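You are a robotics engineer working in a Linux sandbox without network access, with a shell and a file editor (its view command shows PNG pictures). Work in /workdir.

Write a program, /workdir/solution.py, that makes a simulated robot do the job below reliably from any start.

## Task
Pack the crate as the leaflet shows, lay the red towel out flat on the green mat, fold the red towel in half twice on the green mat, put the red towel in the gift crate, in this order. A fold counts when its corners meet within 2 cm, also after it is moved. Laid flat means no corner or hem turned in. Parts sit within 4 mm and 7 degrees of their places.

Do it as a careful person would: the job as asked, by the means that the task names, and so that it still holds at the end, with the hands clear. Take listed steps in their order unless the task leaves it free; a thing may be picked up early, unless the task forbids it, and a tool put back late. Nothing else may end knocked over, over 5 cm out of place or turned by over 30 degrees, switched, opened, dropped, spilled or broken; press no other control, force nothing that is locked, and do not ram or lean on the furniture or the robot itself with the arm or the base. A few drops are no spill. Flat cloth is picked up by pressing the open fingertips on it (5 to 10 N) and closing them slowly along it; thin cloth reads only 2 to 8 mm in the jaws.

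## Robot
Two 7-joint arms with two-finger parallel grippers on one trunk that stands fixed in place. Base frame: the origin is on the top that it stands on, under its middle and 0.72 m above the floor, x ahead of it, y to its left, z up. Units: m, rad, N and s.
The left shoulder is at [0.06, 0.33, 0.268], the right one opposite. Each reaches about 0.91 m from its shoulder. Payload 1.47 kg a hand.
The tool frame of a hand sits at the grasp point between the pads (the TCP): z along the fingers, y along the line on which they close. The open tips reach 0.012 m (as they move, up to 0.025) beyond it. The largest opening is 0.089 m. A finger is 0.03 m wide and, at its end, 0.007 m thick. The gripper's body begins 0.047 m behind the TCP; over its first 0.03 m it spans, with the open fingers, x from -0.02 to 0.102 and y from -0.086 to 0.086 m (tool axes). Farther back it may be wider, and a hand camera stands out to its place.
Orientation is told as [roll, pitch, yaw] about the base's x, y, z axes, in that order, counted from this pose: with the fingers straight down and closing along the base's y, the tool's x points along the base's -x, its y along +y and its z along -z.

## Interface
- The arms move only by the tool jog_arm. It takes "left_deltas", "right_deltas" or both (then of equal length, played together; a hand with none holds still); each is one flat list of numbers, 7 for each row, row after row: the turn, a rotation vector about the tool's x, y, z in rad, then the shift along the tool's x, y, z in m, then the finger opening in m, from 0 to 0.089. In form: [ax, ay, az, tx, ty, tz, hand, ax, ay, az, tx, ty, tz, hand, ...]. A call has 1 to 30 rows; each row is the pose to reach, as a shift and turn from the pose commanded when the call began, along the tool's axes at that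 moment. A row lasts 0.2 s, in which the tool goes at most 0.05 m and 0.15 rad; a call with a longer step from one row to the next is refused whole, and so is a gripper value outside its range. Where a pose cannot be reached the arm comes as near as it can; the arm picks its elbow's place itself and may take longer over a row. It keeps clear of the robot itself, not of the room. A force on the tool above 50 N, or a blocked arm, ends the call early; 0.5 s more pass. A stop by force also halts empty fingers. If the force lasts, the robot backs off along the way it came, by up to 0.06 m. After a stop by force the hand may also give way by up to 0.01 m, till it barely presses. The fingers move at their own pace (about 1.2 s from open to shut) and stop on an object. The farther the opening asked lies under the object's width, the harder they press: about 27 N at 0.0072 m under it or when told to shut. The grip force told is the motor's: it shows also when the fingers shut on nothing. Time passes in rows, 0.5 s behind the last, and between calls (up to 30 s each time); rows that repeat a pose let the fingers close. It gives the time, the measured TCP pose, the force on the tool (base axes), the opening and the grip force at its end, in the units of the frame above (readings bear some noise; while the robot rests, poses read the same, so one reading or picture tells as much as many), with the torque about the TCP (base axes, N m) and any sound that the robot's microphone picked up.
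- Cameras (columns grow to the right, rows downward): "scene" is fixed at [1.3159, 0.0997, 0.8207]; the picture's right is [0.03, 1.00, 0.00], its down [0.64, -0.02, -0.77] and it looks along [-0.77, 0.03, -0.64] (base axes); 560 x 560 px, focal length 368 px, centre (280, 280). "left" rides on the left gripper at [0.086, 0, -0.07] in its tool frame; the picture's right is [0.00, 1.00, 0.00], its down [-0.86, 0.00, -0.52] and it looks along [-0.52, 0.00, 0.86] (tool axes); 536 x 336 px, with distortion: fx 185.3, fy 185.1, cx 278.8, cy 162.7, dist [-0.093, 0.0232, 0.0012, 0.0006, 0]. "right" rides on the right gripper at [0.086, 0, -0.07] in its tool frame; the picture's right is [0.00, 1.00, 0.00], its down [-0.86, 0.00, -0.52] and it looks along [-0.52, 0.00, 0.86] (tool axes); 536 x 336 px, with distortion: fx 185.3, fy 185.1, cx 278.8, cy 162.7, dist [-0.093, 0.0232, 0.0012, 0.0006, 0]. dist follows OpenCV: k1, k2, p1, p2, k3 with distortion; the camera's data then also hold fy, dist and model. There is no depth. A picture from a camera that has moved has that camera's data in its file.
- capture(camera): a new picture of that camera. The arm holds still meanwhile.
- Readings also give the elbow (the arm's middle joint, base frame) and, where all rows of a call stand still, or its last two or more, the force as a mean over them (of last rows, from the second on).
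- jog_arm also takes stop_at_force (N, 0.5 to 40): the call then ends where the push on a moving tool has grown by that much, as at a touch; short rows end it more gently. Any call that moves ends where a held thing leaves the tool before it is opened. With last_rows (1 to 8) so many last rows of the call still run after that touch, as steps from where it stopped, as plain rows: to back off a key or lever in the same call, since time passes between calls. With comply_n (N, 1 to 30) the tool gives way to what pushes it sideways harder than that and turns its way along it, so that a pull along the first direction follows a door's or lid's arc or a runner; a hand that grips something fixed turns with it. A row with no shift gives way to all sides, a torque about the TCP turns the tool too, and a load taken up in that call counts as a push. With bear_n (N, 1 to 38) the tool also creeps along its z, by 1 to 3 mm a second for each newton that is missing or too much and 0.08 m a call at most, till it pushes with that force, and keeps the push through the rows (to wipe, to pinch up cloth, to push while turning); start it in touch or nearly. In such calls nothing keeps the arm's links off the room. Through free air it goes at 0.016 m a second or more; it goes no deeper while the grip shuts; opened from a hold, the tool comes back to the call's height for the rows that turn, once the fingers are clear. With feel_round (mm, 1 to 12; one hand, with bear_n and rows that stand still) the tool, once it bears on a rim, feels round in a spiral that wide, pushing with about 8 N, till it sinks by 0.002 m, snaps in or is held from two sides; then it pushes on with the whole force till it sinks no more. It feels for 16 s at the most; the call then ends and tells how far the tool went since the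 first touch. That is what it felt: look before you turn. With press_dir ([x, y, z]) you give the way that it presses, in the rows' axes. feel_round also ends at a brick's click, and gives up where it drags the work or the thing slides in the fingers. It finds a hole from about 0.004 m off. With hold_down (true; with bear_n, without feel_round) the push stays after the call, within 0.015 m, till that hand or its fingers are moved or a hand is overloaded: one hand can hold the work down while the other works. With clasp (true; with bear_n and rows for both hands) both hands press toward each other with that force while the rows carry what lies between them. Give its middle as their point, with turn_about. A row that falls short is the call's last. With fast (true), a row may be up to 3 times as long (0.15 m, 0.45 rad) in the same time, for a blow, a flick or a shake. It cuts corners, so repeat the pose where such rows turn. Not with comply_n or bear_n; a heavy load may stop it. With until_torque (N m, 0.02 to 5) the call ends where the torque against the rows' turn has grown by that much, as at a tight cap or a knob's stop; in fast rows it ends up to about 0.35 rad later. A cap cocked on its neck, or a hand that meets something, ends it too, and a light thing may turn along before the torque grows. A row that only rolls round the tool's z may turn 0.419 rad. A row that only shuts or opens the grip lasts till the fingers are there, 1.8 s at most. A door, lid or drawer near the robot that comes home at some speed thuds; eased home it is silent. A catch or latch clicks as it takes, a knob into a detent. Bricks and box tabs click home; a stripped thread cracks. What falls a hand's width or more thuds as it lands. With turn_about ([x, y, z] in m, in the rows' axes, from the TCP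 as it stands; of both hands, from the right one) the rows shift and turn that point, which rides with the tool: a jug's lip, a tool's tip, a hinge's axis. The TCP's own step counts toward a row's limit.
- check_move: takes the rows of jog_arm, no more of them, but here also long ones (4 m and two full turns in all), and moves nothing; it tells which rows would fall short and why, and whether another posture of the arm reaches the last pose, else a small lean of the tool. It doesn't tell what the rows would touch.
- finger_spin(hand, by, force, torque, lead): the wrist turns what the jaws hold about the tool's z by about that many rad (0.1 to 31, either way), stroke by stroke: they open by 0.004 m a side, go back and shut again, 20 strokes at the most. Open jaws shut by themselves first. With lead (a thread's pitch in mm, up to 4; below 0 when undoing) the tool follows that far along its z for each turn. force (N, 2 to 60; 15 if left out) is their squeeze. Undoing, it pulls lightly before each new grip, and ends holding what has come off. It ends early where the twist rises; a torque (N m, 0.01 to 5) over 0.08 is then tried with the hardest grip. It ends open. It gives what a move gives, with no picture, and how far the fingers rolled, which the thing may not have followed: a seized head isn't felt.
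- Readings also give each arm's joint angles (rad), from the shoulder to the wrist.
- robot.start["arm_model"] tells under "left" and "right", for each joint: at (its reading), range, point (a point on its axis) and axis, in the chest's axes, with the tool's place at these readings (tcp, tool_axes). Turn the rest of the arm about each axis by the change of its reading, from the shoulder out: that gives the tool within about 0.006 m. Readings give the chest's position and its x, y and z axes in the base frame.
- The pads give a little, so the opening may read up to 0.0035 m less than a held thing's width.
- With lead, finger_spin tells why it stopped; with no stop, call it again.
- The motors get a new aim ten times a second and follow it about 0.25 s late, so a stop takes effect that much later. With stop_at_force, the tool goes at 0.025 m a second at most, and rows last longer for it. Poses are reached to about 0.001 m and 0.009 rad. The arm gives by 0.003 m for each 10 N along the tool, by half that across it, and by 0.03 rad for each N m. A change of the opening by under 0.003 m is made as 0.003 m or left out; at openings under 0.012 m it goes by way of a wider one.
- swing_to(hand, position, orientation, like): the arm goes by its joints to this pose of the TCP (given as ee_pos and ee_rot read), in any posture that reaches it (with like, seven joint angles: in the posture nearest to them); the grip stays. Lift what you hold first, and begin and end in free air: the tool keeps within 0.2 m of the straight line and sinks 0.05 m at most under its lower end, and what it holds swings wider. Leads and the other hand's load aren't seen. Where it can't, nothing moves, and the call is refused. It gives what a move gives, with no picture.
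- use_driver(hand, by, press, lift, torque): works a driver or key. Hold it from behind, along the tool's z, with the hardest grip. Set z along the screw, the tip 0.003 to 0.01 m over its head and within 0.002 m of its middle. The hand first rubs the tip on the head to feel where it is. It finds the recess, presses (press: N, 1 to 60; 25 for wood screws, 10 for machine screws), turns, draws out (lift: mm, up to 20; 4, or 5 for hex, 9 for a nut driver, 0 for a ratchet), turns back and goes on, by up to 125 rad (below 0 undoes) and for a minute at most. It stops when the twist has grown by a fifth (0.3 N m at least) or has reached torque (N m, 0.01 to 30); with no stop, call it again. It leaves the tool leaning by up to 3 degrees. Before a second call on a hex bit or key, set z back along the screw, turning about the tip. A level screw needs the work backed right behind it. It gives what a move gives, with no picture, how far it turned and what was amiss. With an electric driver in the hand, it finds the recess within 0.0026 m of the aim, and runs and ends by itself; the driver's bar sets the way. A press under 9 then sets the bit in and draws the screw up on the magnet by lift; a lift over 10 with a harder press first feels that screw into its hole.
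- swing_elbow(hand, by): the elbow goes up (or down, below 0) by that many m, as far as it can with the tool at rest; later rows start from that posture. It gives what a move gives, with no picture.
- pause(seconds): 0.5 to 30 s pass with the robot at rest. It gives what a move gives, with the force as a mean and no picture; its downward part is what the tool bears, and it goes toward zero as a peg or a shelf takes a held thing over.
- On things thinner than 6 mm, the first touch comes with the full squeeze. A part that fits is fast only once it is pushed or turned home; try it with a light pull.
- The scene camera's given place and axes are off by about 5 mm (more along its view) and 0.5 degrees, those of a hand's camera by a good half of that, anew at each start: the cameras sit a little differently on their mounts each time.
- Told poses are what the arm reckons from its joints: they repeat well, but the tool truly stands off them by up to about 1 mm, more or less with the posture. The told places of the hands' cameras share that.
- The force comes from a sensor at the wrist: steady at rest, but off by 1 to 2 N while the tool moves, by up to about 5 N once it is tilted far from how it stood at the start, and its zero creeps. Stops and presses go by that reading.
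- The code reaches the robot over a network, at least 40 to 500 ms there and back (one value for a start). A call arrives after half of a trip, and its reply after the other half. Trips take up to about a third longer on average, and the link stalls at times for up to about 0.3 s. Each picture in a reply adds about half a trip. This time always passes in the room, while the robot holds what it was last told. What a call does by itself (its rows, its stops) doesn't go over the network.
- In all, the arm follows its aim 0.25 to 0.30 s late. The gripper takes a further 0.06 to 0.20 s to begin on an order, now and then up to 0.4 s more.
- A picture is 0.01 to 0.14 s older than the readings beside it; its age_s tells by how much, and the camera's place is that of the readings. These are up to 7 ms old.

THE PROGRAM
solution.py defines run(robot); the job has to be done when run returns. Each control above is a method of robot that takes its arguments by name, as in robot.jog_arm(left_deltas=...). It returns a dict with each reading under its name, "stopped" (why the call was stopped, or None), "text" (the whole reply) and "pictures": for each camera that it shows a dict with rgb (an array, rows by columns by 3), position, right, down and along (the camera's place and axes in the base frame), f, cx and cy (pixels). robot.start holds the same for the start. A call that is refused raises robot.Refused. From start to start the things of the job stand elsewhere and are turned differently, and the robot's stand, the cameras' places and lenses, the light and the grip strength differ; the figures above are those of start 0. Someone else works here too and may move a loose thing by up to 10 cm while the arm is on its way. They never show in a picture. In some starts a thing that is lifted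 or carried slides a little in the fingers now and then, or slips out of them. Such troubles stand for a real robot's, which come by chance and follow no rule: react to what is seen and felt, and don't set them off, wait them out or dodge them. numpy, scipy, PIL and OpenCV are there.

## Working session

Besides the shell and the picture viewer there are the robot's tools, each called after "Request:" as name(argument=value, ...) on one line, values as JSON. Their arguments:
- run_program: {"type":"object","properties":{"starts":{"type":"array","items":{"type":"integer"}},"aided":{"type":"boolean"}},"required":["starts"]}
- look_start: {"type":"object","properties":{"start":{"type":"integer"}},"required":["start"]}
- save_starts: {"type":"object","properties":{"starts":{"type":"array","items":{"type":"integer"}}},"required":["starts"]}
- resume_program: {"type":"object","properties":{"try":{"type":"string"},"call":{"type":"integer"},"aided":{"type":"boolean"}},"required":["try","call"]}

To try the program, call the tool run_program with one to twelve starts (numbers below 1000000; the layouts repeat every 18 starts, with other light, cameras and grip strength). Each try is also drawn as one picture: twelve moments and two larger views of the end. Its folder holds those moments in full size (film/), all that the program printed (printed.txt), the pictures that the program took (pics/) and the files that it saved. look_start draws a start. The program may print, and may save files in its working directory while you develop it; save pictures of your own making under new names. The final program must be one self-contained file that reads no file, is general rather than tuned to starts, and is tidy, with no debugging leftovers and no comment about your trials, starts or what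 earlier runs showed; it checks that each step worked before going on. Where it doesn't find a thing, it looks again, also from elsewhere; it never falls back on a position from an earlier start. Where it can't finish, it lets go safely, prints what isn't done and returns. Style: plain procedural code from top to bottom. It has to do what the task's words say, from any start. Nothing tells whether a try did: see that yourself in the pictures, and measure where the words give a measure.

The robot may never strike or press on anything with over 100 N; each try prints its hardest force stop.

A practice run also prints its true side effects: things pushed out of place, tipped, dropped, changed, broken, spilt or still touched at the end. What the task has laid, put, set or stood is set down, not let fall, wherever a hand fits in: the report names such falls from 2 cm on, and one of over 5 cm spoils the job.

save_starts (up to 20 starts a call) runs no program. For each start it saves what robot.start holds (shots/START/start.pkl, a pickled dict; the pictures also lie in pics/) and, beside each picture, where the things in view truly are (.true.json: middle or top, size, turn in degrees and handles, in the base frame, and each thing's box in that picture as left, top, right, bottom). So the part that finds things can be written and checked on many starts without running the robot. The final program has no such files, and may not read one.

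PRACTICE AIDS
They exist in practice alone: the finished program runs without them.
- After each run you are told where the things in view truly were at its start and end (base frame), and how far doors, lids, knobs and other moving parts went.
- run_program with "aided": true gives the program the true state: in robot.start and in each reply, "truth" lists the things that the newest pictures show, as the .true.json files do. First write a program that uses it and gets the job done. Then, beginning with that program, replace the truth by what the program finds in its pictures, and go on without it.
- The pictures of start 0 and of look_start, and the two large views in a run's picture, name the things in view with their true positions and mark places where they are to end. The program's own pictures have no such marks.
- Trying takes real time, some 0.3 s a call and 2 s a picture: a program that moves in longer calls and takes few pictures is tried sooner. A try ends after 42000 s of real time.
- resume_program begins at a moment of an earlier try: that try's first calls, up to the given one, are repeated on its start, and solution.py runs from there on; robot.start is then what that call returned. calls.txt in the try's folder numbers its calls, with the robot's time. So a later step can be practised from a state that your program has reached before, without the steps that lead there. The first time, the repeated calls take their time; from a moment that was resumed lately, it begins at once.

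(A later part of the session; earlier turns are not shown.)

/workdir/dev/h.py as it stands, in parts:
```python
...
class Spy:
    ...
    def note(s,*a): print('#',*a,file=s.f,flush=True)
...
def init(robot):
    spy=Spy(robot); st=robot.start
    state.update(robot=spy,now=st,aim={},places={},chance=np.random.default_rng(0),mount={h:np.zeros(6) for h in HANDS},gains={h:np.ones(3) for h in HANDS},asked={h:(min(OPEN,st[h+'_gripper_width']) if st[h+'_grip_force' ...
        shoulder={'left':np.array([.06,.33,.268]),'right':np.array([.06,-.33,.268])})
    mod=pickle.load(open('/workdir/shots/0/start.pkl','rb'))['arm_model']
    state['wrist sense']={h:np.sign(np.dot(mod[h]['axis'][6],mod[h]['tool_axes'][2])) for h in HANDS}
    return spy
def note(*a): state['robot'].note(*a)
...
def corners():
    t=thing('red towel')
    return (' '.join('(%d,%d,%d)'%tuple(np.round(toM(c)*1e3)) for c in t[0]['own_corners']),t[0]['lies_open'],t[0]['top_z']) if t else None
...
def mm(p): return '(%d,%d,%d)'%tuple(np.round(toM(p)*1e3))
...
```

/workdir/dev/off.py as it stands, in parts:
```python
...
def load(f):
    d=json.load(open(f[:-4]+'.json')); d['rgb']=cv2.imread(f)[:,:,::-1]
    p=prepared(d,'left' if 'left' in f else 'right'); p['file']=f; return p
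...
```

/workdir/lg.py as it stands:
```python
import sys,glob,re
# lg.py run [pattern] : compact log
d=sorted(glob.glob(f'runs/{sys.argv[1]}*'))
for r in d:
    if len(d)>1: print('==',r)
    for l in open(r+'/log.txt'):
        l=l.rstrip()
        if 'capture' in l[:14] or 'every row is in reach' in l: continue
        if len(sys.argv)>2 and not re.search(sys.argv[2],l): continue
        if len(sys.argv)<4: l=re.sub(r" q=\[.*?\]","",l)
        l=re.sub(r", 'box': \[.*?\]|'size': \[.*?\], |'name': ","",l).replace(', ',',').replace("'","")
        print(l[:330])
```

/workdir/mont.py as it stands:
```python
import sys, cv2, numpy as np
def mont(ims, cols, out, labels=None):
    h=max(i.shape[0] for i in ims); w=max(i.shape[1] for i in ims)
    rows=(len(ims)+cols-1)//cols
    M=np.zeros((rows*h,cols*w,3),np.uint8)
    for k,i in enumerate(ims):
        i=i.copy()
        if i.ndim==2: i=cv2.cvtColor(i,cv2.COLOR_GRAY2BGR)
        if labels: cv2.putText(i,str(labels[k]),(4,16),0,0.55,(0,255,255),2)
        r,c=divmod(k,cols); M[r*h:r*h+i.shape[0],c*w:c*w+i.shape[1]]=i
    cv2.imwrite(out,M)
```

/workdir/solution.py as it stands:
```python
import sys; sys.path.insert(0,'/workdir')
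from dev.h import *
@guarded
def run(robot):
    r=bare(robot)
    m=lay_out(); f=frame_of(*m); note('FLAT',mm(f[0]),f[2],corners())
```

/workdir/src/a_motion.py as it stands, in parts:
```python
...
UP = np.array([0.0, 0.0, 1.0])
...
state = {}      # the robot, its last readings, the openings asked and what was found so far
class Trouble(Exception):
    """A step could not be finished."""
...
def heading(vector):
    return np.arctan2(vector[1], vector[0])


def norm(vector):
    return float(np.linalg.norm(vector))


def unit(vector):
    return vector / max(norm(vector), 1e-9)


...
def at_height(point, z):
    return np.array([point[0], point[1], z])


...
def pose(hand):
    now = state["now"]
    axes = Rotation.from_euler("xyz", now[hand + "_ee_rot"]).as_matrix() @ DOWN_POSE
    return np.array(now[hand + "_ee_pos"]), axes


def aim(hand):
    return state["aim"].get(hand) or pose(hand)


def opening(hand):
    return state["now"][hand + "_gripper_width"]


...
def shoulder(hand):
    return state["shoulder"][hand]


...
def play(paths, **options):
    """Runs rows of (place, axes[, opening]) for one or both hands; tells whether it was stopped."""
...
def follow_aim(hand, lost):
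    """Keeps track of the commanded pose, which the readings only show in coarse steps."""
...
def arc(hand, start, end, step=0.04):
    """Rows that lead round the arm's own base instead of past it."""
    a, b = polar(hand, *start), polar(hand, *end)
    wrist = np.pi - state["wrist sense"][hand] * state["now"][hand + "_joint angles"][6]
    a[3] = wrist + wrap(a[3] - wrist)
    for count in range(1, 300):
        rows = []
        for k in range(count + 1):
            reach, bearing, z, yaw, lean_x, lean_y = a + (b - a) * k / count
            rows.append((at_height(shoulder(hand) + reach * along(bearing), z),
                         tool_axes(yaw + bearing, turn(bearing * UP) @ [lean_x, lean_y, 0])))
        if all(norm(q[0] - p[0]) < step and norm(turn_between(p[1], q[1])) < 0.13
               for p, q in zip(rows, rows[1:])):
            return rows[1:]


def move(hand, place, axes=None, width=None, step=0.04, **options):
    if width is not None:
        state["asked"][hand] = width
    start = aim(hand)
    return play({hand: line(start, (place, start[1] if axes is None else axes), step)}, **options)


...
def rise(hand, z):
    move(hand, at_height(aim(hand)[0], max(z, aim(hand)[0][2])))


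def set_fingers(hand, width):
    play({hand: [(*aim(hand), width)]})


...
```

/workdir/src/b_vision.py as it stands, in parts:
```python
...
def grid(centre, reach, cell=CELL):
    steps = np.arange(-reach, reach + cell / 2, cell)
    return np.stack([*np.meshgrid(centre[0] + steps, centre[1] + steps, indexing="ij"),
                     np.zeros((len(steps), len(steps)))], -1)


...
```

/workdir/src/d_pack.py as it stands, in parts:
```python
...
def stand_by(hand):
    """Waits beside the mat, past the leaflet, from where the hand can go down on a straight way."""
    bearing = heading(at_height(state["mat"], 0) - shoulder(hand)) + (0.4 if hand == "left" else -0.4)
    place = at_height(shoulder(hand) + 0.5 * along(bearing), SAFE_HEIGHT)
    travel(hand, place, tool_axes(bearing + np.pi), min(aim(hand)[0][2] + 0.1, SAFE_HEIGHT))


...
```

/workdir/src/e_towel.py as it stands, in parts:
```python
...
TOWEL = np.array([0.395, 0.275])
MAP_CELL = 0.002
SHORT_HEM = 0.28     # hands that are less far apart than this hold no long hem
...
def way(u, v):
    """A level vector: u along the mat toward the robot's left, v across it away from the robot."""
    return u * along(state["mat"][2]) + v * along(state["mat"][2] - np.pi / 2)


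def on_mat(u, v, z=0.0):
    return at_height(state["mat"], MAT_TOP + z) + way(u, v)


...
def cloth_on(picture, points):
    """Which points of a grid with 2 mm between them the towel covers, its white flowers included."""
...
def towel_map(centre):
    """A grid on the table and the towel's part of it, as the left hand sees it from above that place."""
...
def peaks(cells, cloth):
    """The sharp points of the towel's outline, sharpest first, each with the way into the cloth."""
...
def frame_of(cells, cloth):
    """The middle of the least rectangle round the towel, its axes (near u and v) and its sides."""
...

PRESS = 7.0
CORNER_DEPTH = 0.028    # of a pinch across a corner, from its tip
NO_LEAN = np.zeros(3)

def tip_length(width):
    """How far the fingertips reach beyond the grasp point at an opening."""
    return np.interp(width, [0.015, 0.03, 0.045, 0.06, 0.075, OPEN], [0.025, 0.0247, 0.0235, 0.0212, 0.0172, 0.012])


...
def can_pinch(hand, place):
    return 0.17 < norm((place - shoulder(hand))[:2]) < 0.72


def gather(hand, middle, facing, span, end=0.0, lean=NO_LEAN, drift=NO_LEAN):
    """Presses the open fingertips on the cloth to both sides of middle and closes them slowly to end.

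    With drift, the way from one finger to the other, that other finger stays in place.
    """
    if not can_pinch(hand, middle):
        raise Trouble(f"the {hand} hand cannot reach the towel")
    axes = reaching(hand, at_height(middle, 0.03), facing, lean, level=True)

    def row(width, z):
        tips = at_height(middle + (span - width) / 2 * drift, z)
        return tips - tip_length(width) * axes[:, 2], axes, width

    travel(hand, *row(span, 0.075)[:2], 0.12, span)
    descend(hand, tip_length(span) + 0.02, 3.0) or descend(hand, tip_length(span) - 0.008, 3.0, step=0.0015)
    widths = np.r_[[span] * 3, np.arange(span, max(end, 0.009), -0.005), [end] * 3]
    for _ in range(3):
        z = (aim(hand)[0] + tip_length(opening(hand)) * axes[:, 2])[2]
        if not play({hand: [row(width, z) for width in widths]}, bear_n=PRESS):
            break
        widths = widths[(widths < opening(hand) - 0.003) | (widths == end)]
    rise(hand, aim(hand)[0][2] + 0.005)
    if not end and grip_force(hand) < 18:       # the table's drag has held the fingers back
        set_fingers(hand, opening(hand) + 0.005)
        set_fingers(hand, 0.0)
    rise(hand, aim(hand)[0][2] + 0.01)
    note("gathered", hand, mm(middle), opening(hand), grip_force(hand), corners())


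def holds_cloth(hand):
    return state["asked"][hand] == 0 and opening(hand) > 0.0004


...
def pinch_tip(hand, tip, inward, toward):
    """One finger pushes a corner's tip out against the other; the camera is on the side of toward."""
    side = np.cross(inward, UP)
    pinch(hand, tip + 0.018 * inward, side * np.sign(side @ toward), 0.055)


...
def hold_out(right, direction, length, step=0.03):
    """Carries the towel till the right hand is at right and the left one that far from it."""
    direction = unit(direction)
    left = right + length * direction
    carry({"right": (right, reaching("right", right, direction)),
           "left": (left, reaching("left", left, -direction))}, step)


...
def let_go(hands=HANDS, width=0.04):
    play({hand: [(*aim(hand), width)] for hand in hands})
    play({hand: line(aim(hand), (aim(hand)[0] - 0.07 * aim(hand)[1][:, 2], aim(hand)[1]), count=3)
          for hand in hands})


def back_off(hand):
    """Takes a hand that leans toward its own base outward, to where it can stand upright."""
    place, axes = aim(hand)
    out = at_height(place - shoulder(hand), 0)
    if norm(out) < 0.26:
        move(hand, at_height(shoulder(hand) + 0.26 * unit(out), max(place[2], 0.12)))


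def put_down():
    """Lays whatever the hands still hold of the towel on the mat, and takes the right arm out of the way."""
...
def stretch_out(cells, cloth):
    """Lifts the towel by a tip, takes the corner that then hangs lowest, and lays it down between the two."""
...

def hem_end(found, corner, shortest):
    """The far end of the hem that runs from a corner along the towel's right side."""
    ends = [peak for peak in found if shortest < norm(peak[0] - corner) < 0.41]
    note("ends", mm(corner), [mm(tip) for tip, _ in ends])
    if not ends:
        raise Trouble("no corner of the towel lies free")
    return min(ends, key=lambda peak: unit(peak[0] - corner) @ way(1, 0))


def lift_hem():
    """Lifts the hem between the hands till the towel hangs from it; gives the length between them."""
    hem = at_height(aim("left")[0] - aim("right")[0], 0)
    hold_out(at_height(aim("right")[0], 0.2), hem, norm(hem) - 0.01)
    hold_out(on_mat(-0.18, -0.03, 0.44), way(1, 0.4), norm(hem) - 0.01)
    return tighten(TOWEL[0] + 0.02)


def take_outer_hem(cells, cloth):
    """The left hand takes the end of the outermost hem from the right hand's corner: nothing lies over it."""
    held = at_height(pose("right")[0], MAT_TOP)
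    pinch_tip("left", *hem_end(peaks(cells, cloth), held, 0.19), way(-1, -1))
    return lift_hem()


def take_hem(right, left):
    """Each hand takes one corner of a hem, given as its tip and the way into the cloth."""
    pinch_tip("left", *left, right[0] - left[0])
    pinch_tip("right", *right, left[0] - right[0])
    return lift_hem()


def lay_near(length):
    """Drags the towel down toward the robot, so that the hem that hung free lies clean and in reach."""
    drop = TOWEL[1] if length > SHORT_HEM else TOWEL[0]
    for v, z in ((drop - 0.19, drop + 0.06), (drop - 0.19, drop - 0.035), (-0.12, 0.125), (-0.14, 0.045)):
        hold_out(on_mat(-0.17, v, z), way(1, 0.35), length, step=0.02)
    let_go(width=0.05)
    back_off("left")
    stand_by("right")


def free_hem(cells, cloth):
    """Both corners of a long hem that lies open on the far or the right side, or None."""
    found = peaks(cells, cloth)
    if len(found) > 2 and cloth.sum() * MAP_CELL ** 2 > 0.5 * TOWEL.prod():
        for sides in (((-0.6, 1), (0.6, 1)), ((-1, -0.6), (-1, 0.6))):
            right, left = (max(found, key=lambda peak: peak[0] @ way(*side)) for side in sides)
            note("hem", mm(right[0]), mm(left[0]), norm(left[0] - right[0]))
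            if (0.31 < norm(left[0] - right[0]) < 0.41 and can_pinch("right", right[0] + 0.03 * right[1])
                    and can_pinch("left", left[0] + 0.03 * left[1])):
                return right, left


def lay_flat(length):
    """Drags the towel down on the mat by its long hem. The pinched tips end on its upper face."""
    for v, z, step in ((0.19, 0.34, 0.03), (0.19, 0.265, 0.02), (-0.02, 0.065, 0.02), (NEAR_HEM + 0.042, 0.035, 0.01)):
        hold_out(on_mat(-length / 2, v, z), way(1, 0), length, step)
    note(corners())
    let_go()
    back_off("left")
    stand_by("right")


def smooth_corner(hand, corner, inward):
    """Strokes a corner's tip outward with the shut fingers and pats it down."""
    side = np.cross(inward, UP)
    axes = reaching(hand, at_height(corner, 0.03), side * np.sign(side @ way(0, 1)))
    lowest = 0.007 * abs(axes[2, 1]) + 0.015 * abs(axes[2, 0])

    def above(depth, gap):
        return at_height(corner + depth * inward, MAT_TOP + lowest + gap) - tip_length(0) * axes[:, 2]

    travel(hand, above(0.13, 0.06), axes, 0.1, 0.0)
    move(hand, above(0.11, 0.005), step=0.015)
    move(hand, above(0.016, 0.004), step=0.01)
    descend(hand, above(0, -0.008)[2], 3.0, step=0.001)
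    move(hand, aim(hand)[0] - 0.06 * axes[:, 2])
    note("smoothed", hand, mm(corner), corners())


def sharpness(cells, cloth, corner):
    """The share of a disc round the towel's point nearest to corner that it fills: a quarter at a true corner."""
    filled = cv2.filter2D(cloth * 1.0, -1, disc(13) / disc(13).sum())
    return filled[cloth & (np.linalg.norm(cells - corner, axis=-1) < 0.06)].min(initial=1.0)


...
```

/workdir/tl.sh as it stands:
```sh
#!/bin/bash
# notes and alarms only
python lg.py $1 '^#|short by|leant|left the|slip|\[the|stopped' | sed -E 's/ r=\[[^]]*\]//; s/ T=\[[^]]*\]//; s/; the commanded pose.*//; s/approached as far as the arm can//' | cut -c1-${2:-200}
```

View /workdir/viz/a.png

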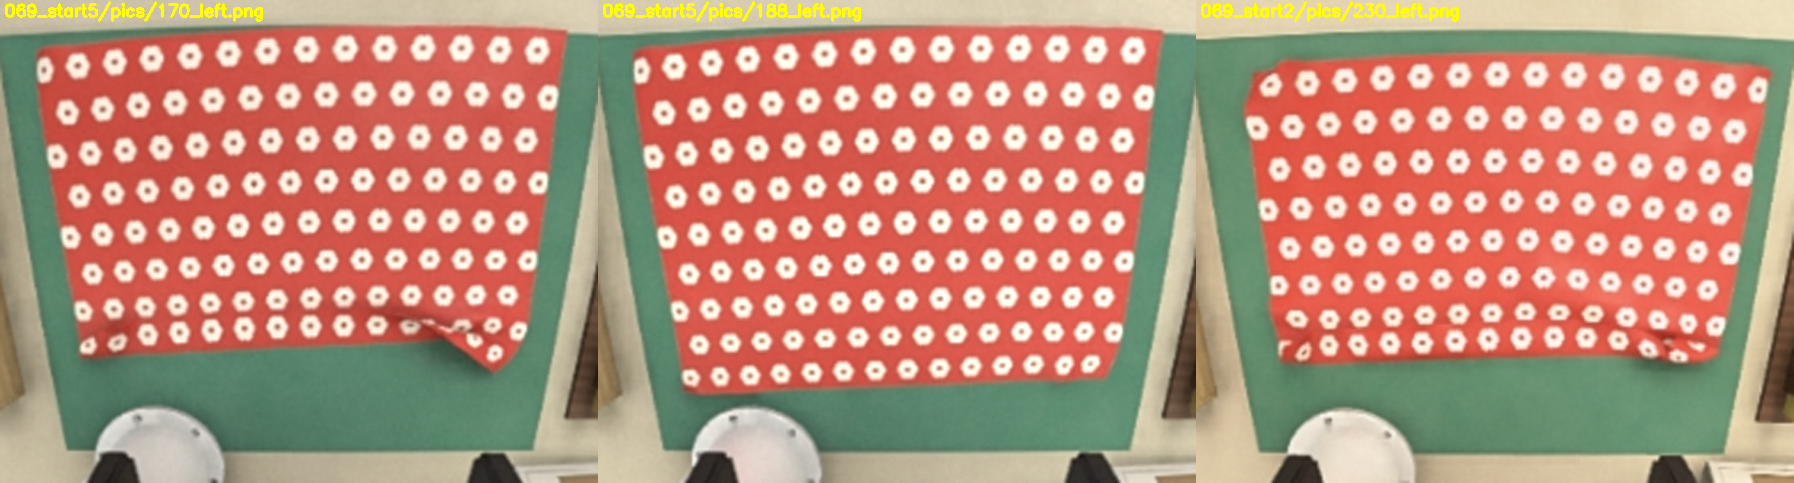

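```bash
cd /workdir && python - <<'E'
p='src/a_motion.py'; s=open(p).read()
s=s.replace('''        state["asked"][hand] = width
    start = aim(hand)
    lifted =''','''        state["asked"][hand] = width
    mend_posture(hand)
    start = aim(hand)
    lifted =''')
s+='''

def mend_posture(hand):
    """Turns back an upper arm that has swung round its shoulder: from there the elbow would sink."""
    if abs(state["now"][hand + "_joint angles"][2]) < np.pi / 2:
        return
    out = at_height(aim(hand)[0] - shoulder(hand), 0)
    rise(hand, 0.2)
    move(hand, aim(hand)[0] + max(0.0, 0.34 - norm(out)) * unit(out))
    now, joints = state["now"], state["now"][hand + "_joint angles"]
    like = [float(state["sense"][hand] * heading(out)), 0.0, 0.0, joints[3], 0.0, joints[5], joints[6]]
    try:
        state["now"] = state["robot"].swing_to(hand=hand, position=list(now[hand + "_ee_pos"]),
                                               orientation=list(now[hand + "_ee_rot"]), like=like)
    except state["robot"].Refused:
        return
    follow_aim(hand, True)
'''
s=s.replace('"wrist sense"','"sense"')
open(p,'w').write(s)
p='dev/h.py'; s=open(p).read(); s=s.replace("'wrist sense'","'sense'"); open(p,'w').write(s)

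p='src/e_towel.py'; s=open(p).read()
a=s.index("    widths = np.r_[[span] * 3"); b=s.index('    note("gathered"')
s=s[:a]+'''    widths = np.r_[[span] * 3, np.linspace(span, max(end, RIDGE), int(span / 0.006))[1:], max(end, RIDGE)]
    for _ in range(2):
        z = (aim(hand)[0] + tip_length(opening(hand)) * axes[:, 2])[2]
        play({hand: [row(width, z) for width in widths]}, bear_n=PRESS)
        if "left the tool" not in (state["now"]["stopped"] or ""):
            break
        widths = widths[(widths < opening(hand) - 0.003) | (widths == widths[-1])]
    rise(hand, aim(hand)[0][2] + 0.004)     # the table's drag would hold the fingers back
    set_fingers(hand, end)
    rise(hand, aim(hand)[0][2] + 0.01)
'''+s[b:]
s=s.replace("PRESS = 7.0\n","PRESS = 7.0\nRIDGE = 0.013           # how far the fingers close while they press\n")
a=s.index("def hem_end"); b=s.index("def lift_hem")
s=s[:a]+s[b:]
a=s.index("def take_outer_hem"); b=s.index("def take_hem")
s=s[:a]+'''def take_outer_hem():
    """The left hand takes the end of the outermost hem from the right hand's corner: nothing lies over it."""
    held = at_height(pose("right")[0], MAT_TOP)
    for _ in range(3):
        ends = [peak for peak in peaks(*towel_map(on_mat(-0.03, 0.06))) if 0.17 < norm(peak[0] - held) < 0.41]
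        note("ends", mm(held), [mm(tip) for tip, _ in ends])
        if not ends or not holds_cloth("right"):
            break
        try:
            pinch_tip("left", *min(ends, key=lambda peak: unit(peak[0] - held) @ way(1, 0)), way(-1, -1))
        except Trouble:
            continue
        return lift_hem()
    raise Trouble("no corner of the towel lies free")


'''+s[b:]
a=s.index("def lay_near"); b=s.index("def lay_flat")
s=s[:a]+'''def lay_near(length):
    """Drags the towel down toward the robot, so that its free hems lie clean and in reach."""
    path = (((0.085, 0.335), (0.085, 0.24), (-0.12, 0.125), (-0.14, 0.045)) if length > SHORT_HEM
            else ((0.16, 0.44), (0.16, 0.35), (-0.11, 0.13), (-0.14, 0.055)))
    for v, z in path:
        hold_out(on_mat(-0.17, v, z), way(1, 0.35 if length > SHORT_HEM else 0.0), length, step=0.02)
    let_go(["left"], 0.05)
    back_off("left")


def free_hem(cells, cloth):
    """Both corners of a long hem that lies open on the far side, or None."""
    found = peaks(cells, cloth)
    if len(found) > 2 and cloth.sum() * MAP_CELL ** 2 > 0.5 * TOWEL.prod():
        right, left = (max(found, key=lambda peak: peak[0] @ way(side, 1)) for side in (-0.6, 0.6))
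        note("hem", mm(right[0]), mm(left[0]), norm(left[0] - right[0]))
        if (0.31 < norm(left[0] - right[0]) < 0.41 and can_pinch("right", right[0] + 0.018 * right[1])
                and can_pinch("left", left[0] + 0.018 * left[1])):
            return right, left


def open_up(cells, cloth):
    """Works a heap open, hem by hem, till it has been laid down by a long hem."""
    stretch_out(cells, cloth)
    for _ in range(2):
        length = take_outer_hem()
        lay_near(length)
        if length > SHORT_HEM:
            break
    let_go(["right"], 0.05)
    stand_by("right")


'''+s[b:]
s=s.replace("    move(hand, above(0.016, 0.004), step=0.01)","    move(hand, above(0.006, 0.004), step=0.01)")
a=s.index("def sharpness")
s=s[:a]+'''def smooth_near_corners(cells, cloth):
    middle, axes, _ = frame_of(cells, cloth)
    far = np.percentile(cells[cloth] @ axes[1], 98.5) + 0.004
    for hand, side in (("left", 1), ("right", -1)):
        corner = middle + side * TOWEL[0] / 2 * axes[0] + (far - TOWEL[1] - middle @ axes[1]) * axes[1]
        smooth_corner(hand, corner, unit(axes[1] - side * axes[0]))
        back_off(hand)
    stand_by("right")


def corner_gaps(cells, cloth):
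    """How much is missing from each corner of the towel's outline: near left, near right, far left, far right."""
    middle, axes, sides = frame_of(cells, cloth)
    gaps = []
    for signs in np.array([[1, -1], [-1, -1], [1, 1], [-1, 1]]):
        out = signs * ((cells[cloth] - middle) @ axes.T) - sides / 2
        out = out[(out > -0.06).all(1)]
        gaps.append((out.max(0).sum() - out.sum(1).max()) / 2 ** 0.5 if len(out) else 1.0)
    return np.array(gaps)


def spread_out(cells, cloth, short):
    """Whether the towel lies on the mat as a rectangle that lacks no more than short of its length and width."""
    middle, _, sides = frame_of(cells, cloth)
    full = cloth.sum() * MAP_CELL ** 2 / sides.prod()
    if full > 0.9: note("spread", mm(middle), sides, round(full, 3), corner_gaps(cells, cloth))
    return (sides > TOWEL - short).all() and full > 0.96 and norm(middle - on_mat(0, 0.02)) < 0.045


def lay_out():
    """Goes on spreading the towel till it lies flat; gives its map."""
    smoothed = 0
    for _ in range(7):
        try:
            cells, cloth = towel_map(on_mat(0, 0.03))
            if spread_out(cells, cloth, 0.009) and corner_gaps(cells, cloth).max() < 0.009:
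                return cells, cloth
            if spread_out(cells, cloth, np.array([0.02, 0.06])) and smoothed < 2:
                smoothed += 1
                smooth_near_corners(cells, cloth)
            elif hem := free_hem(cells, cloth):
                smoothed = 0
                lay_flat(take_hem(*hem))
            else:
                open_up(cells, cloth)
        except Trouble as trouble:
            print("Once more:", trouble)
            note("TROUBLE", trouble, corners())
            put_down()
    raise Trouble("the towel could not be laid flat")
'''
open(p,'w').write(s)
E
cat > dev/t6.py <<'E'
from off import *
import pickle
state['robot']=type('R',(),{'note':lambda s,*a:print(*a)})()
for s,f in ((5,'069_start5/pics/170'),(5,'069_start5/pics/188'),(5,'069_start5/pics/205'),(2,'069_start2/pics/230')):
    state.update(pickle.load(open(f'/workdir/dev/cal/{s}.pkl','rb')))
    cells=grid(on_mat(0,0.03),0.4,MAP_CELL)+0.005*UP
    spread_out(cells,cloth_on(load(f'/workdir/runs/{f}_left.png'),cells),0.01)
E
PYTHONPATH= python - <<'E'
import sys; sys.path[:0]=['/workdir/dev','/workdir']
exec(open('/workdir/dev/t6.py').read())
E
```

```text
Traceback (most recent call last):
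  File "<stdin>", line 2, in <module>
  File "<string>", line 1, in <module>
  File "/workdir/dev/off.py", line 2, in <module>
    from dev.h import *
  File "/workdir/dev/h.py", line 25, in <module>
    exec(compile(source(),'src','exec'),globals())
    ~~~~^^^^^^^^^^^^^^^^^^^^^^^^^^^^^^^^^^^^^^^^^^
  File "src", line 2, in <module>
ModuleNotFoundError: No module named 'cv2'
```

Request:
run_program(starts=[2,4,1,3], aided=true)

```text
start 2: the program ran to its end; ended at 182 s after 92 calls; force stops 0; side effects: gc towel is still touched; picture: runs/070_start2/film.png
truly, at the start (base frame, m): long divider middle [0.544, 0.056, 0.031], turned -135.0 degrees; short divider middle [0.47, 0.067, 0.031], turned -135.0 degrees; short divider middle [0.428, 0.11, 0.031], turned -135.0 degrees; greeting board middle [0.527, 0.166, 0.049], turned 135.0 degrees; tea tin middle [0.655, 0.223, 0.035], turned 138.0 degrees; candle tin middle [0.712, 0.157, 0.031], turned -137.0 degrees; cocoa tin middle [0.63, -0.013, 0.033], turned -48.0 degrees; red towel middle [0.321, 0.337, 0.024], its own corners [[0.337, 0.36, 0.01], [0.214, 0.341, 0.004], [0.396, 0.326, 0.04], [0.473, 0.302, 0.004]], 24% lying open; green mat top [0.29, 0.368, 0.003], turned 135.0 degrees; gift crate top [0.064, 0.686, 0.005], turned 135.0 degrees; gift crate leaflet middle [0.38, -0.133, 0.133], turned 132.0 degrees
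truly, at the end (base frame, m): long divider middle [0.544, 0.056, 0.031], turned -135.0 degrees; short divider middle [0.47, 0.067, 0.031], turned -135.0 degrees; short divider middle [0.428, 0.11, 0.031], turned -135.0 degrees; greeting board middle [0.527, 0.166, 0.049], turned 135.0 degrees; tea tin middle [0.655, 0.223, 0.035], turned 138.0 degrees; candle tin middle [0.712, 0.157, 0.031], turned -137.0 degrees; cocoa tin middle [0.63, -0.013, 0.033], turned -48.0 degrees; red towel middle [0.261, 0.321, 0.02], its own corners [[0.302, 0.33, 0.042], [0.335, 0.149, 0.048], [0.21, 0.295, 0.008], [0.314, 0.545, 0.012]], 34% lying open; green mat top [0.29, 0.368, 0.003], turned 135.0 degrees; gift crate top [0.064, 0.686, 0.005], turned 135.0 degrees; gift crate leaflet middle [0.38, -0.133, 0.133], turned 132.0 degrees; blue t-shirt middle [0.058, -0.149, 0.035], its own corners (two of the hem, then the upper outer ends) [[0.03, -0.185, 0.003], [0.064, -0.161, 0.001], [0.142, -0.167, 0.001], [-0.028, -0.091, 0.001]], the middle of its top edge [0.086, -0.101, 0.007], 21% lying open; gift crate middle [0.032, 0.654, 0.021], turned 135.0 degrees
Once more: the left arm could not go where it was sent

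start 4: the program ran to its end; ended at 1087 s after 479 calls; force stops 1, the hardest at 65 N; side effects: none; picture: runs/070_start4/film.png
truly, at the start (base frame, m): long divider middle [0.544, 0.056, 0.031], turned -135.0 degrees; short divider middle [0.47, 0.067, 0.031], turned -135.0 degrees; short divider middle [0.428, 0.11, 0.031], turned -135.0 degrees; greeting board middle [0.527, 0.166, 0.049], turned 135.0 degrees; tea tin middle [0.633, 0.214, 0.035], turned 68.0 degrees; candle tin middle [0.66, 0.045, 0.031], turned -8.0 degrees; cocoa tin middle [0.594, 0.297, 0.033], turned 142.0 degrees; red towel middle [0.341, 0.31, 0.024], its own corners [[0.371, 0.285, 0.006], [0.25, 0.334, 0.004], [0.396, 0.256, 0.041], [0.481, 0.24, 0.004]], 23% lying open; green mat top [0.29, 0.368, 0.003], turned 135.0 degrees; gift crate top [0.064, 0.686, 0.005], turned 135.0 degrees; gift crate leaflet middle [0.378, -0.112, 0.133], turned 135.0 degrees
truly, at the end (base frame, m): long divider middle [0.544, 0.056, 0.031], turned -135.0 degrees; short divider middle [0.47, 0.067, 0.031], turned -135.0 degrees; short divider middle [0.428, 0.11, 0.031], turned -135.0 degrees; greeting board middle [0.527, 0.166, 0.049], turned 135.0 degrees; tea tin middle [0.633, 0.214, 0.035], turned 68.0 degrees; candle tin middle [0.66, 0.045, 0.031], turned -8.0 degrees; cocoa tin middle [0.594, 0.297, 0.033], turned 142.0 degrees; red towel middle [0.335, 0.378, 0.013], its own corners [[0.374, 0.234, 0.015], [0.505, 0.393, 0.004], [0.306, 0.537, 0.004], [0.342, 0.443, 0.005]], 50% lying open; green mat top [0.29, 0.368, 0.003], turned 135.0 degrees; gift crate top [0.064, 0.686, 0.005], turned 135.0 degrees; gift crate leaflet middle [0.378, -0.112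, 0.133], turned 135.0 degrees; gift crate middle [0.032, 0.654, 0.021], turned 135.0 degrees
Once more: the towel does not hang from both hands
Once more: no corner of the towel lies free
Once more: the towel could not be carried on
Once more: the towel could not be carried on
Once more: the towel could not be carried on
Once more: the towel could not be carried on

start 1: the program ran to its end; ended at 764 s after 308 calls; force stops 0; side effects: gc towel is still touched; picture: runs/070_start1/film.png
truly, at the start (base frame, m): long divider middle [0.544, 0.057, 0.031], turned -135.0 degrees; short divider middle [0.47, 0.067, 0.031], turned -135.0 degrees; short divider middle [0.428, 0.11, 0.031], turned -135.0 degrees; greeting board middle [0.527, 0.166, 0.049], turned 135.0 degrees; tea tin middle [0.587, 0.246, 0.035], turned -74.0 degrees; candle tin middle [0.721, 0.116, 0.031], turned 111.0 degrees; cocoa tin middle [0.589, -0.099, 0.033], turned 148.0 degrees; red towel middle [0.315, 0.428, 0.024], its own corners [[0.346, 0.415, 0.004], [0.229, 0.489, 0.004], [0.356, 0.358, 0.047], [0.421, 0.341, 0.004]], 22% lying open; green mat top [0.29, 0.368, 0.003], turned 135.0 degrees; gift crate top [0.064, 0.686, 0.005], turned 135.0 degrees; gift crate leaflet middle [0.364, -0.171, 0.133], turned 135.0 degrees
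truly, at the end (base frame, m): long divider middle [0.544, 0.057, 0.031], turned -135.0 degrees; short divider middle [0.47, 0.067, 0.031], turned -135.0 degrees; short divider middle [0.428, 0.11, 0.031], turned -135.0 degrees; greeting board middle [0.527, 0.166, 0.049], turned 135.0 degrees; tea tin middle [0.587, 0.246, 0.035], turned -74.0 degrees; candle tin middle [0.721, 0.116, 0.031], turned 111.0 degrees; cocoa tin middle [0.589, -0.099, 0.033], turned 148.0 degrees; red towel middle [0.262, 0.31, 0.017], its own corners [[0.255, 0.469, 0.025], [0.436, 0.262, 0.004], [0.346, 0.131, 0.07], [0.264, 0.323, 0.018]], 51% lying open; green mat top [0.29, 0.368, 0.003], turned 135.0 degrees; gift crate top [0.064, 0.686, 0.005], turned 135.0 degrees; gift crate leaflet middle [0.364, -0.171, 0.133], turned 135.0 degrees; blue t-shirt middle [0.059, -0.149, 0.035], its own corners (two of the hem, then the upper outer ends) [[0.03, -0.185, 0.003], [0.064, -0.161, 0.001], [0.142, -0.167, 0.001], [-0.028, -0.091, 0.001]], the middle of its top edge [0.086, -0.101, 0.007], 21% lying open
Once more: the towel could not be carried on
Once more: the towel could not be carried on
Once more: the towel could not be carried on
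Once more: the towel could not be carried on
Once more: the left arm could not go where it was sent

start 3: the program ran to its end; ended at 92 s after 46 calls; force stops 0; side effects: gc towel is still touched; picture: runs/070_start3/film.png
truly, at the start (base frame, m): long divider middle [0.544, 0.057, 0.031], turned -135.0 degrees; short divider middle [0.47, 0.067, 0.031], turned -135.0 degrees; short divider middle [0.428, 0.11, 0.031], turned -135.0 degrees; greeting board middle [0.527, 0.166, 0.049], turned 135.0 degrees; tea tin middle [0.704, 0.18, 0.035], turned 71.0 degrees; candle tin middle [0.596, 0.281, 0.031], turned -21.0 degrees; cocoa tin middle [0.632, 0.0, 0.033], turned 160.0 degrees; red towel middle [0.345, 0.393, 0.025], its own corners [[0.368, 0.409, 0.005], [0.255, 0.412, 0.004], [0.386, 0.334, 0.051], [0.486, 0.324, 0.004]], 22% lying open; green mat top [0.29, 0.368, 0.003], turned 135.0 degrees; gift crate top [0.064, 0.686, 0.005], turned 135.0 degrees; gift crate leaflet middle [0.363, -0.118, 0.133], turned 138.0 degrees
truly, at the end (base frame, m): long divider middle [0.544, 0.057, 0.031], turned -135.0 degrees; short divider middle [0.47, 0.067, 0.031], turned -135.0 degrees; short divider middle [0.428, 0.11, 0.031], turned -135.0 degrees; greeting board middle [0.527, 0.166, 0.049], turned 135.0 degrees; tea tin middle [0.704, 0.18, 0.035], turned 71.0 degrees; candle tin middle [0.596, 0.281, 0.031], turned -21.0 degrees; cocoa tin middle [0.632, 0.0, 0.033], turned 160.0 degrees; red towel middle [0.424, 0.242, 0.857], its own corners [[0.362, 0.256, 0.758], [0.423, 0.242, 0.869], [0.38, 0.196, 0.851], [0.483, 0.245, 0.711]], 12% lying open; green mat top [0.29, 0.368, 0.003], turned 135.0 degrees; gift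 crate top [0.064, 0.686, 0.005], turned 135.0 degrees; gift crate leaflet middle [0.363, -0.118, 0.133], turned 138.0 degrees
Once more: the towel does not hang from the hand
```

```bash
cd /workdir; for s in 2 4 1 3; do echo == $s; ./tl.sh 070_start$s 250 | grep -v "force on the tool ch\|# crate\|# mat\|^# (\|# ends\|# hem\|# map" | grep -v "swing.*out of reach.*row 1\]\|swing.*out of reach.*row 1,st" | sed -E 's/\(\(.*\),(0\.[0-9]+),[0-9.]+\)/\1/' | cut -c1-230; done
```

```text
== 2
# gathered left (-159,74,2) 0.0028 4.3 0.22
# lowest (-209,42,434) 0.43670446730941515 0.15
# taut 0.43272584205250225 0.26
69 jog_a t=144.5 (21) l n=12 p=[0.3408,0.3085,0.0309] F=[-0.7,-0.7,1.8] w=0.0127 g=0.6 {bear_n: 7.0} [stopped in row 12 (left hand): the held thing left the tool
# gathered left (-78,-6,2) 0.0028 9.8 0.48
# taut 0.18511363629154234 0.17
87 jog_a t=176.4 (4) l n=3 p=[0.2083,0.2624,0.1166] F=[-0.3,11.4,-13.3] w=0.0499 g=0.0  [left hand out of reach,: row 1 (row 1: the arm would meet the other arm; short by 0.026 m and 0.0 rad)]
88 jog_a t=177.5 (4) l n=17 p=[0.2017,0.2665,0.1458] F=[6.4,13.6,-39.0] w=0.0887 g=0.0  [left hand out of reach,: row 2 (row 2: the arm would meet the other arm; short by 0.016 m and 0.0 rad)]
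# TROUBLE the left arm could not go where it was sent 0.34
90 jog_a t=180.1 (3) l n=3 p=[0.2024,0.2664,0.1476] F=[5.8,13.4,-39.5] w=0.04 g=0.1  [left hand out of reach,: row 1 (row 1: the arm would meet the other arm; short by 0.023 m and 0.0 rad)]
91 jog_a t=181.0 (4) l n=3 p=[0.2036,0.2654,0.1475] F=[4.7,14.3,-39.1] w=0.04 g=0.1  [left hand out of reach,: row 1 (row 1: the arm would meet the other arm; short by 0.032 m and 0.0 rad)]
92 jog_a t=181.8 (4) l n=18 p=[0.2037,0.2654,0.1474] F=[4.6,14.0,-39.1] w=0.04 g=0.0  [left hand out of reach,: row 1 (row 1: the arm would meet the other arm; short by 0.033 m and 0.0 rad)]
# FAILED Trouble(the left arm could not go where it was sent) [(run,6),(lay_out,1324),(put_down,1091),(stand_by,630)]
== 4
# gathered left (-194,43,2) 0.0073 19.2 0.21
# lowest (-152,61,424) 0.44325458638574744 0.13
# taut 0.43904739195038095 0.28
# gathered left (91,63,2) 0.0 20.8 0.28
# gathered left (60,61,2) 0.0033 9.2 0.27
# TROUBLE the towel does not hang from both hands 0.24
# spread (-37,-4,0) [0.3142 0.0978] 0.922 [0.0304 0.0032 0.0051 0.0014]
# spread (-37,-4,0) [0.3142 0.0978] 0.922 [0.0304 0.0032 0.0051 0.0014]
# gathered left (-177,-47,2) 0.0026 28.4 0.26
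# lowest (-224,30,495) 0.3782197739740745 0.14
# taut 0.3599358748408579 0.21
# TROUBLE no corner of the towel lies free 0.22
# gathered left (-157,14,2) 0.0043 3.7 0.22
# lowest (-121,16,467) 0.3992843598239231 0.08
# taut 0.3790645839770761 0.21
# gathered left (-105,5,2) 0.0036 6.9 0.37
# taut 0.15250999965400316 0.12
207 jog_a t=456.4 (10) l n=10 p=[0.3666,0.4002,0.4317] F=[5.3,10.9,1.7] w=0.0036 g=6.7  [stops so far: 1,the hardest at 65 N,stopped in row 5 (right hand): the force on the tool passed its limit at 65 N (the readings are from afte
207 jog_a t=456.4 (10) r n=10 p=[0.4572,0.2725,0.406] F=[0.2,1.8,0.2] w=0.002 g=28.0  [stops so far: 1,the hardest at 65 N,stopped in row 5 (right hand): the force on the tool passed its limit at 65 N (the readings are from after 
# TROUBLE the towel could not be carried on 0.13
209 jog_a t=464.4 (17) l n=20 p=[0.3083,0.4285,0.21] F=[0.7,0.4,0.4] w=0.0 g=20.6  [stops so far: 1,the hardest at 65 N,stopped in row 12 (left hand): the held thing left the tool
209 jog_a t=464.4 (17) r n=20 p=[0.3476,0.2287,0.2179] F=[-0.4,0.4,0.3] w=0.002 g=28.0  [stops so far: 1,the hardest at 65 N,stopped in row 12 (left hand): the held thing left the tool
# gathered left (8,37,2) 0.004 28.1 0.23
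# lowest (-169,-40,613) 0.2610554623485209 0.09
# taut 0.35404206246022624 0.14
# gathered left (45,123,2) 0.0026 4.8 0.54
# taut 0.3591074516999309 0.19
# gathered left (-166,-140,2) 0.0043 28.3 0.59
# lowest (-195,-12,442) 0.4269956013824967 0.08
# taut 0.40948734724770597 0.19
# gathered left (-50,28,2) 0.0036 5.6 0.45
# taut 0.23111797643643306 0.13
348 jog_a t=759.8 (5) l n=5 p=[0.1695,0.3193,0.1058] F=[2.1,-0.3,0.4] w=0.0036 g=4.7  ["left hand out of reach,: row 2 (row 2: the arm would meet the robots body; short by 0.003 m and 0.0 rad)",stops so far: 1,the hardest at 65 N]
348 jog_a t=759.8 (5) r n=5 p=[0.3274,0.1605,0.1027] F=[-1.3,1.7,0.6] w=0.0119 g=25.7  ["left hand out of reach,: row 2 (row 2: the arm would meet the robots body; short by 0.003 m and 0.0 rad)",stops so far: 1,the hardest at 65 N
# TROUBLE the towel could not be carried on 0.46
# gathered left (-112,-60,2) 0.004 27.6 0.29
# lowest (-138,-5,451) 0.41454890102254527 0.09
# taut 0.3900692345635801 0.21
# gathered left (-58,20,2) 0.0036 3.9 0.43
# taut 0.22447872705102653 0.09
413 jog_a t=917.8 (9) l n=5 p=[0.1693,0.3038,0.0779] F=[4.3,-0.3,0.5] w=0.0036 g=4.2  ["left hand out of reach,: row 4 (row 4: the arm would meet the robots body; short by 0.004 m and 0.017 rad)",stops so far: 1,the hardest at 65 
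413 jog_a t=917.8 (9) r n=5 p=[0.3171,0.1533,0.0726] F=[-0.7,1.5,0.6] w=0.0023 g=27.9  ["left hand out of reach,: row 4 (row 4: the arm would meet the robots body; short by 0.004 m and 0.017 rad)",stops so far: 1,the hardest at 65
# TROUBLE the towel could not be carried on 0.74
# gathered left (67,144,2) 0.0043 6.6 0.47
# lowest (-154,53,417) 0.4499547958017561 0.09
# taut 0.4433748247590168 0.17
# gathered left (-65,32,2) 0.0036 11.8 0.47
# taut 0.2244792526889171 0.09
474 jog_a t=1069.7 (10) l n=5 p=[0.1679,0.3042,0.0748] F=[7.1,-2.6,-4.5] w=0.0036 g=11.9  ["left hand out of reach,: row 5 (row 5: the arm would meet the robots body; short by 0.019 m and 0.052 rad)",stops so far: 1,the hardest at
474 jog_a t=1069.7 (10) r n=5 p=[0.3144,0.1513,0.0622] F=[-0.8,3.1,6.3] w=0.002 g=27.7  ["left hand out of reach,: row 5 (row 5: the arm would meet the robots body; short by 0.019 m and 0.052 rad)",stops so far: 1,the hardest at 6
# TROUBLE the towel could not be carried on 0.76
# FAILED Trouble(the towel could not be laid flat) [(run,6),(lay_out,1325)]
== 1
# gathered left (131,77,2) 0.0039 27.2 0.2
# lowest (-215,-35,575) 0.3036466700788928 0.12
# taut 0.411445826156646 0.23
# gathered left (-97,64,2) 0.0025 6.5 0.42
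# taut 0.22678873309548592 0.1
98 jog_a t=228.1 (7) l n=5 p=[0.169,0.3131,0.0934] F=[1.4,-1.4,0.0] w=0.0025 g=7.0  ["left hand out of reach,: row 3 (row 3: the arm would meet the robots body; short by 0.006 m and 0.017 rad)"]
98 jog_a t=228.1 (7) r n=5 p=[0.3196,0.1586,0.0871] F=[-0.7,1.0,0.3] w=0.0028 g=6.5  ["left hand out of reach,: row 3 (row 3: the arm would meet the robots body; short by 0.006 m and 0.017 rad)"]
# TROUBLE the towel could not be carried on 0.51
# gathered left (-114,-96,2) 0.0036 8.8 0.33
# lowest (-237,46,639) 0.24471766670594094 0.12
127 jog_a t=309.1 (12) r n=5 p=[0.4808,0.2165,0.6538] F=[0.5,-0.7,0.4] w=0.0885 g=0.0  [right hand out of reach,: row 5 (row 5: joint 1 at its end (1 is at the shoulder); short by 0.019 m and 0.0 rad)]
129 jog_a t=315.7 (23) l n=18 p=[0.4201,0.4423,0.4913] F=[0.1,-0.2,0.0] w=0.0039 g=8.8  [right hand out of reach,: row 14 (row 14: joint 1 at its end (1 is at the shoulder); short by 0.016 m and 0.07 rad)]
129 jog_a t=315.7 (23) r n=18 p=[0.4917,0.2589,0.4583] F=[0.5,-0.6,0.6] w=0.002 g=28.1  [right hand out of reach,: row 14 (row 14: joint 1 at its end (1 is at the shoulder); short by 0.016 m and 0.07 rad)]
# TROUBLE the towel could not be carried on 0.2
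130 jog_a t=318.6 (18) l n=20 p=[0.3715,0.4377,0.4767] F=[0.3,0.1,-0.2] w=0.0039 g=8.8  [right hand out of reach,: row 9 (row 9: joint 1 at its end (1 is at the shoulder); short by 0.005 m and 0.017 rad)]
130 jog_a t=318.6 (18) r n=20 p=[0.4309,0.2446,0.4589] F=[0.4,-0.6,0.5] w=0.002 g=27.6  [right hand out of reach,: row 9 (row 9: joint 1 at its end (1 is at the shoulder); short by 0.005 m and 0.017 rad)]
131 jog_a t=320.1 (8) l n=20 p=[0.3651,0.4373,0.4356] F=[0.3,0.0,-0.1] w=0.0039 g=9.2  [right hand out of reach,: row 2 (row 2: joint 1 at its end (1 is at the shoulder); short by 0.016 m and 0.035 rad)]
131 jog_a t=320.1 (8) r n=20 p=[0.4257,0.2433,0.4356] F=[0.6,-0.5,0.6] w=0.002 g=27.8  [right hand out of reach,: row 2 (row 2: joint 1 at its end (1 is at the shoulder); short by 0.016 m and 0.035 rad)]
# gathered left (-169,49,2) 0.0025 6.4 0.21
# lowest (-62,-1,451) 0.42422420503667646 0.13
# taut 0.4122242050366765 0.18
# gathered left (-88,51,2) 0.0025 28.0 0.49
# taut 0.221843222708906 0.13
194 jog_a t=475.6 (12) l n=5 p=[0.1682,0.304,0.0777] F=[3.2,-2.0,-0.1] w=0.0025 g=28.1  ["left hand out of reach,: row 4 (row 4: the arm would meet the robots body; short by 0.004 m and 0.017 rad)"]
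194 jog_a t=475.6 (12) r n=5 p=[0.3143,0.1539,0.0727] F=[-1.7,1.3,0.3] w=0.002 g=25.5  ["left hand out of reach,: row 4 (row 4: the arm would meet the robots body; short by 0.004 m and 0.017 rad)"]
# TROUBLE the towel could not be carried on 0.58
# gathered left (-101,-95,2) 0.0048 27.7 0.34
# lowest (-255,13,678) 0.21557805958863252 0.14
225 jog_a t=565.0 (26) l n=18 p=[0.4284,0.4211,0.4896] F=[0.3,0.1,-0.5] w=0.0048 g=28.1  [right hand out of reach,: row 14 (row 14: joint 1 at its end (1 is at the shoulder); short by 0.013 m and 0.052 rad)]
225 jog_a t=565.0 (26) r n=18 p=[0.4921,0.2552,0.464] F=[0.3,-0.9,0.3] w=0.0028 g=4.8  [right hand out of reach,: row 14 (row 14: joint 1 at its end (1 is at the shoulder); short by 0.013 m and 0.052 rad)]
# TROUBLE the towel could not be carried on 0.15
226 jog_a t=567.6 (13) l n=20 p=[0.3807,0.4257,0.4797] F=[0.5,0.0,-0.3] w=0.0048 g=28.2  [right hand out of reach,: row 8 (row 8: joint 1 at its end (1 is at the shoulder); short by 0.006 m and 0.017 rad)]
226 jog_a t=567.6 (13) r n=20 p=[0.4397,0.244,0.4649] F=[1.0,-0.6,0.4] w=0.0028 g=4.5  [right hand out of reach,: row 8 (row 8: joint 1 at its end (1 is at the shoulder); short by 0.006 m and 0.017 rad)]
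227 jog_a t=569.0 (8) l n=20 p=[0.375,0.426,0.439] F=[0.4,0.1,-0.2] w=0.0048 g=27.6  [right hand out of reach,: row 2 (row 2: joint 1 at its end (1 is at the shoulder); short by 0.01 m and 0.017 rad)]
227 jog_a t=569.0 (8) r n=20 p=[0.4331,0.2418,0.4342] F=[0.6,-0.4,0.4] w=0.0028 g=4.2  [right hand out of reach,: row 2 (row 2: joint 1 at its end (1 is at the shoulder); short by 0.01 m and 0.017 rad)]
# gathered left (-51,164,2) 0.0045 27.9 0.23
# lowest (-203,13,490) 0.3773126898210555 0.09
# taut 0.3610784155533322 0.14
275 jog_a t=692.7 (20) l n=12 p=[0.3431,0.3401,0.031] F=[-0.4,-0.2,1.9] w=0.0129 g=0.5 {bear_n: 7.0} [stopped in row 12 (left hand): the held thing left the tool
# gathered left (-57,19,2) 0.0 23.2 0.38
# gathered left (-60,20,2) 0.002 27.7 0.38
# taut 0.20158103093717558 0.14
303 jog_a t=756.2 (5) l n=3 p=[0.2396,0.261,0.1178] F=[-23.7,15.8,2.6] w=0.0501 g=0.1  [left hand out of reach,: row 2 (row 2: the arm would meet the other arm; short by 0.02 m and 0.0 rad)]
304 jog_a t=757.6 (6) l n=17 p=[0.2391,0.2639,0.1601] F=[-17.7,18.8,-11.9] w=0.0888 g=0.1  [left hand out of reach,: row 2 (row 2: the arm would meet the other arm; short by 0.007 m and 0.0 rad)]
# TROUBLE the left arm could not go where it was sent 0.52
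306 jog_a t=760.8 (4) l n=3 p=[0.2391,0.2632,0.1605] F=[-17.5,19.1,-11.7] w=0.04 g=0.0  [left hand out of reach,: row 1 (row 1: the arm would meet the other arm; short by 0.023 m and 0.0 rad)]
307 jog_a t=762.0 (5) l n=2 p=[0.2478,0.2603,0.1596] F=[-23.4,21.1,-10.4] w=0.04 g=0.0  [left hand out of reach,: row 1 (row 1: the arm would meet the other arm; short by 0.023 m and 0.0 rad)]
308 jog_a t=763.3 (6) l n=17 p=[0.2477,0.2602,0.1617] F=[-23.1,21.5,-11.9] w=0.04 g=0.0  [left hand out of reach,: row 1 (row 1: the arm would meet the other arm; short by 0.031 m and 0.0 rad)]
# FAILED Trouble(the left arm could not go where it was sent) [(run,6),(lay_out,1324),(put_down,1091),(stand_by,630)]
== 3
# gathered left (65,28,2) 0.0116 22.0 0.2
# TROUBLE the towel does not hang from the hand 0.12
# FAILED Trouble(the left hand cannot reach the towel) [(run,6),(lay_out,1324),(put_down,1095),(reaching,984)]
```

```bash
cd /workdir && for d in runs/025_* runs/068_* runs/069_* runs/070_*; do a=$(stat -c %Y $d/pics/000_left.json); b=$(stat -c %Y $d/log.txt); s=$(stat -c %Y $d/solution.py); echo $d $(date -d @$s +%H:%M) $(date -d @$a +%H:%M) $(date -d @$b +%H:%M) calls=$(wc -l < $d/calls.txt) sim=$(tail -1 $d/calls.txt | cut -d' ' -f2) real=$(grep -E '^[0-9]+ (jog_a|swing|pause)' $d/log.txt | awk '!s[$1]++' | sed -E 's/^[^(]*\(([0-9]+)\).*/\1/' | paste -sd+ | bc); done 2>&1 | head -30; nproc; uptime
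```

```text
bash: line 481: bc: command not found
runs/025_start1 11:24 00:00 11:31 calls=160 sim=332.8 real=
bash: line 481: bc: command not found
runs/025_start2 11:24 00:00 11:33 calls=215 sim=402.6 real=
bash: line 481: bc: command not found
runs/025_start3 11:24 00:00 11:28 calls=121 sim=174.1 real=
bash: line 481: bc: command not found
runs/025_start4 11:24 00:00 11:28 calls=125 sim=202.5 real=
bash: line 481: bc: command not found
runs/025_start5 11:24 00:00 11:34 calls=230 sim=463.3 real=
bash: line 481: bc: command not found
runs/025_start6 11:24 00:00 11:29 calls=130 sim=266.9 real=
bash: line 481: bc: command not found
runs/068_start1 20:29 00:00 20:36 calls=67 sim=157.3 real=
bash: line 481: bc: command not found
runs/068_start2 20:29 00:00 20:35 calls=74 sim=152.7 real=
bash: line 481: bc: command not found
runs/068_start4 20:29 00:00 20:36 calls=73 sim=163.8 real=
bash: line 481: bc: command not found
runs/068_start5 20:29 00:00 20:37 calls=99 sim=209.7 real=
bash: line 481: bc: command not found
runs/069_start1 20:41 00:00 21:42 calls=420 sim=1012.9 real=
bash: line 481: bc: command not found
runs/069_start2 20:41 00:00 21:32 calls=398 sim=850.9 real=
bash: line 481: bc: command not found
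runs/069_start4 20:41 00:00 21:28 calls=365 sim=849.6 real=
bash: line 481: bc: command not found
runs/069_start5 20:41 00:00 21:02 calls=184 sim=415.0 real=
bash: line 481: bc: command not found
runs/070_start1 21:47 00:00 22:32 calls=308 sim=763.3 real=
2
 22:59:46 up 13:22,  0 users,  load average: 0.00, 0.00, 0.00
```

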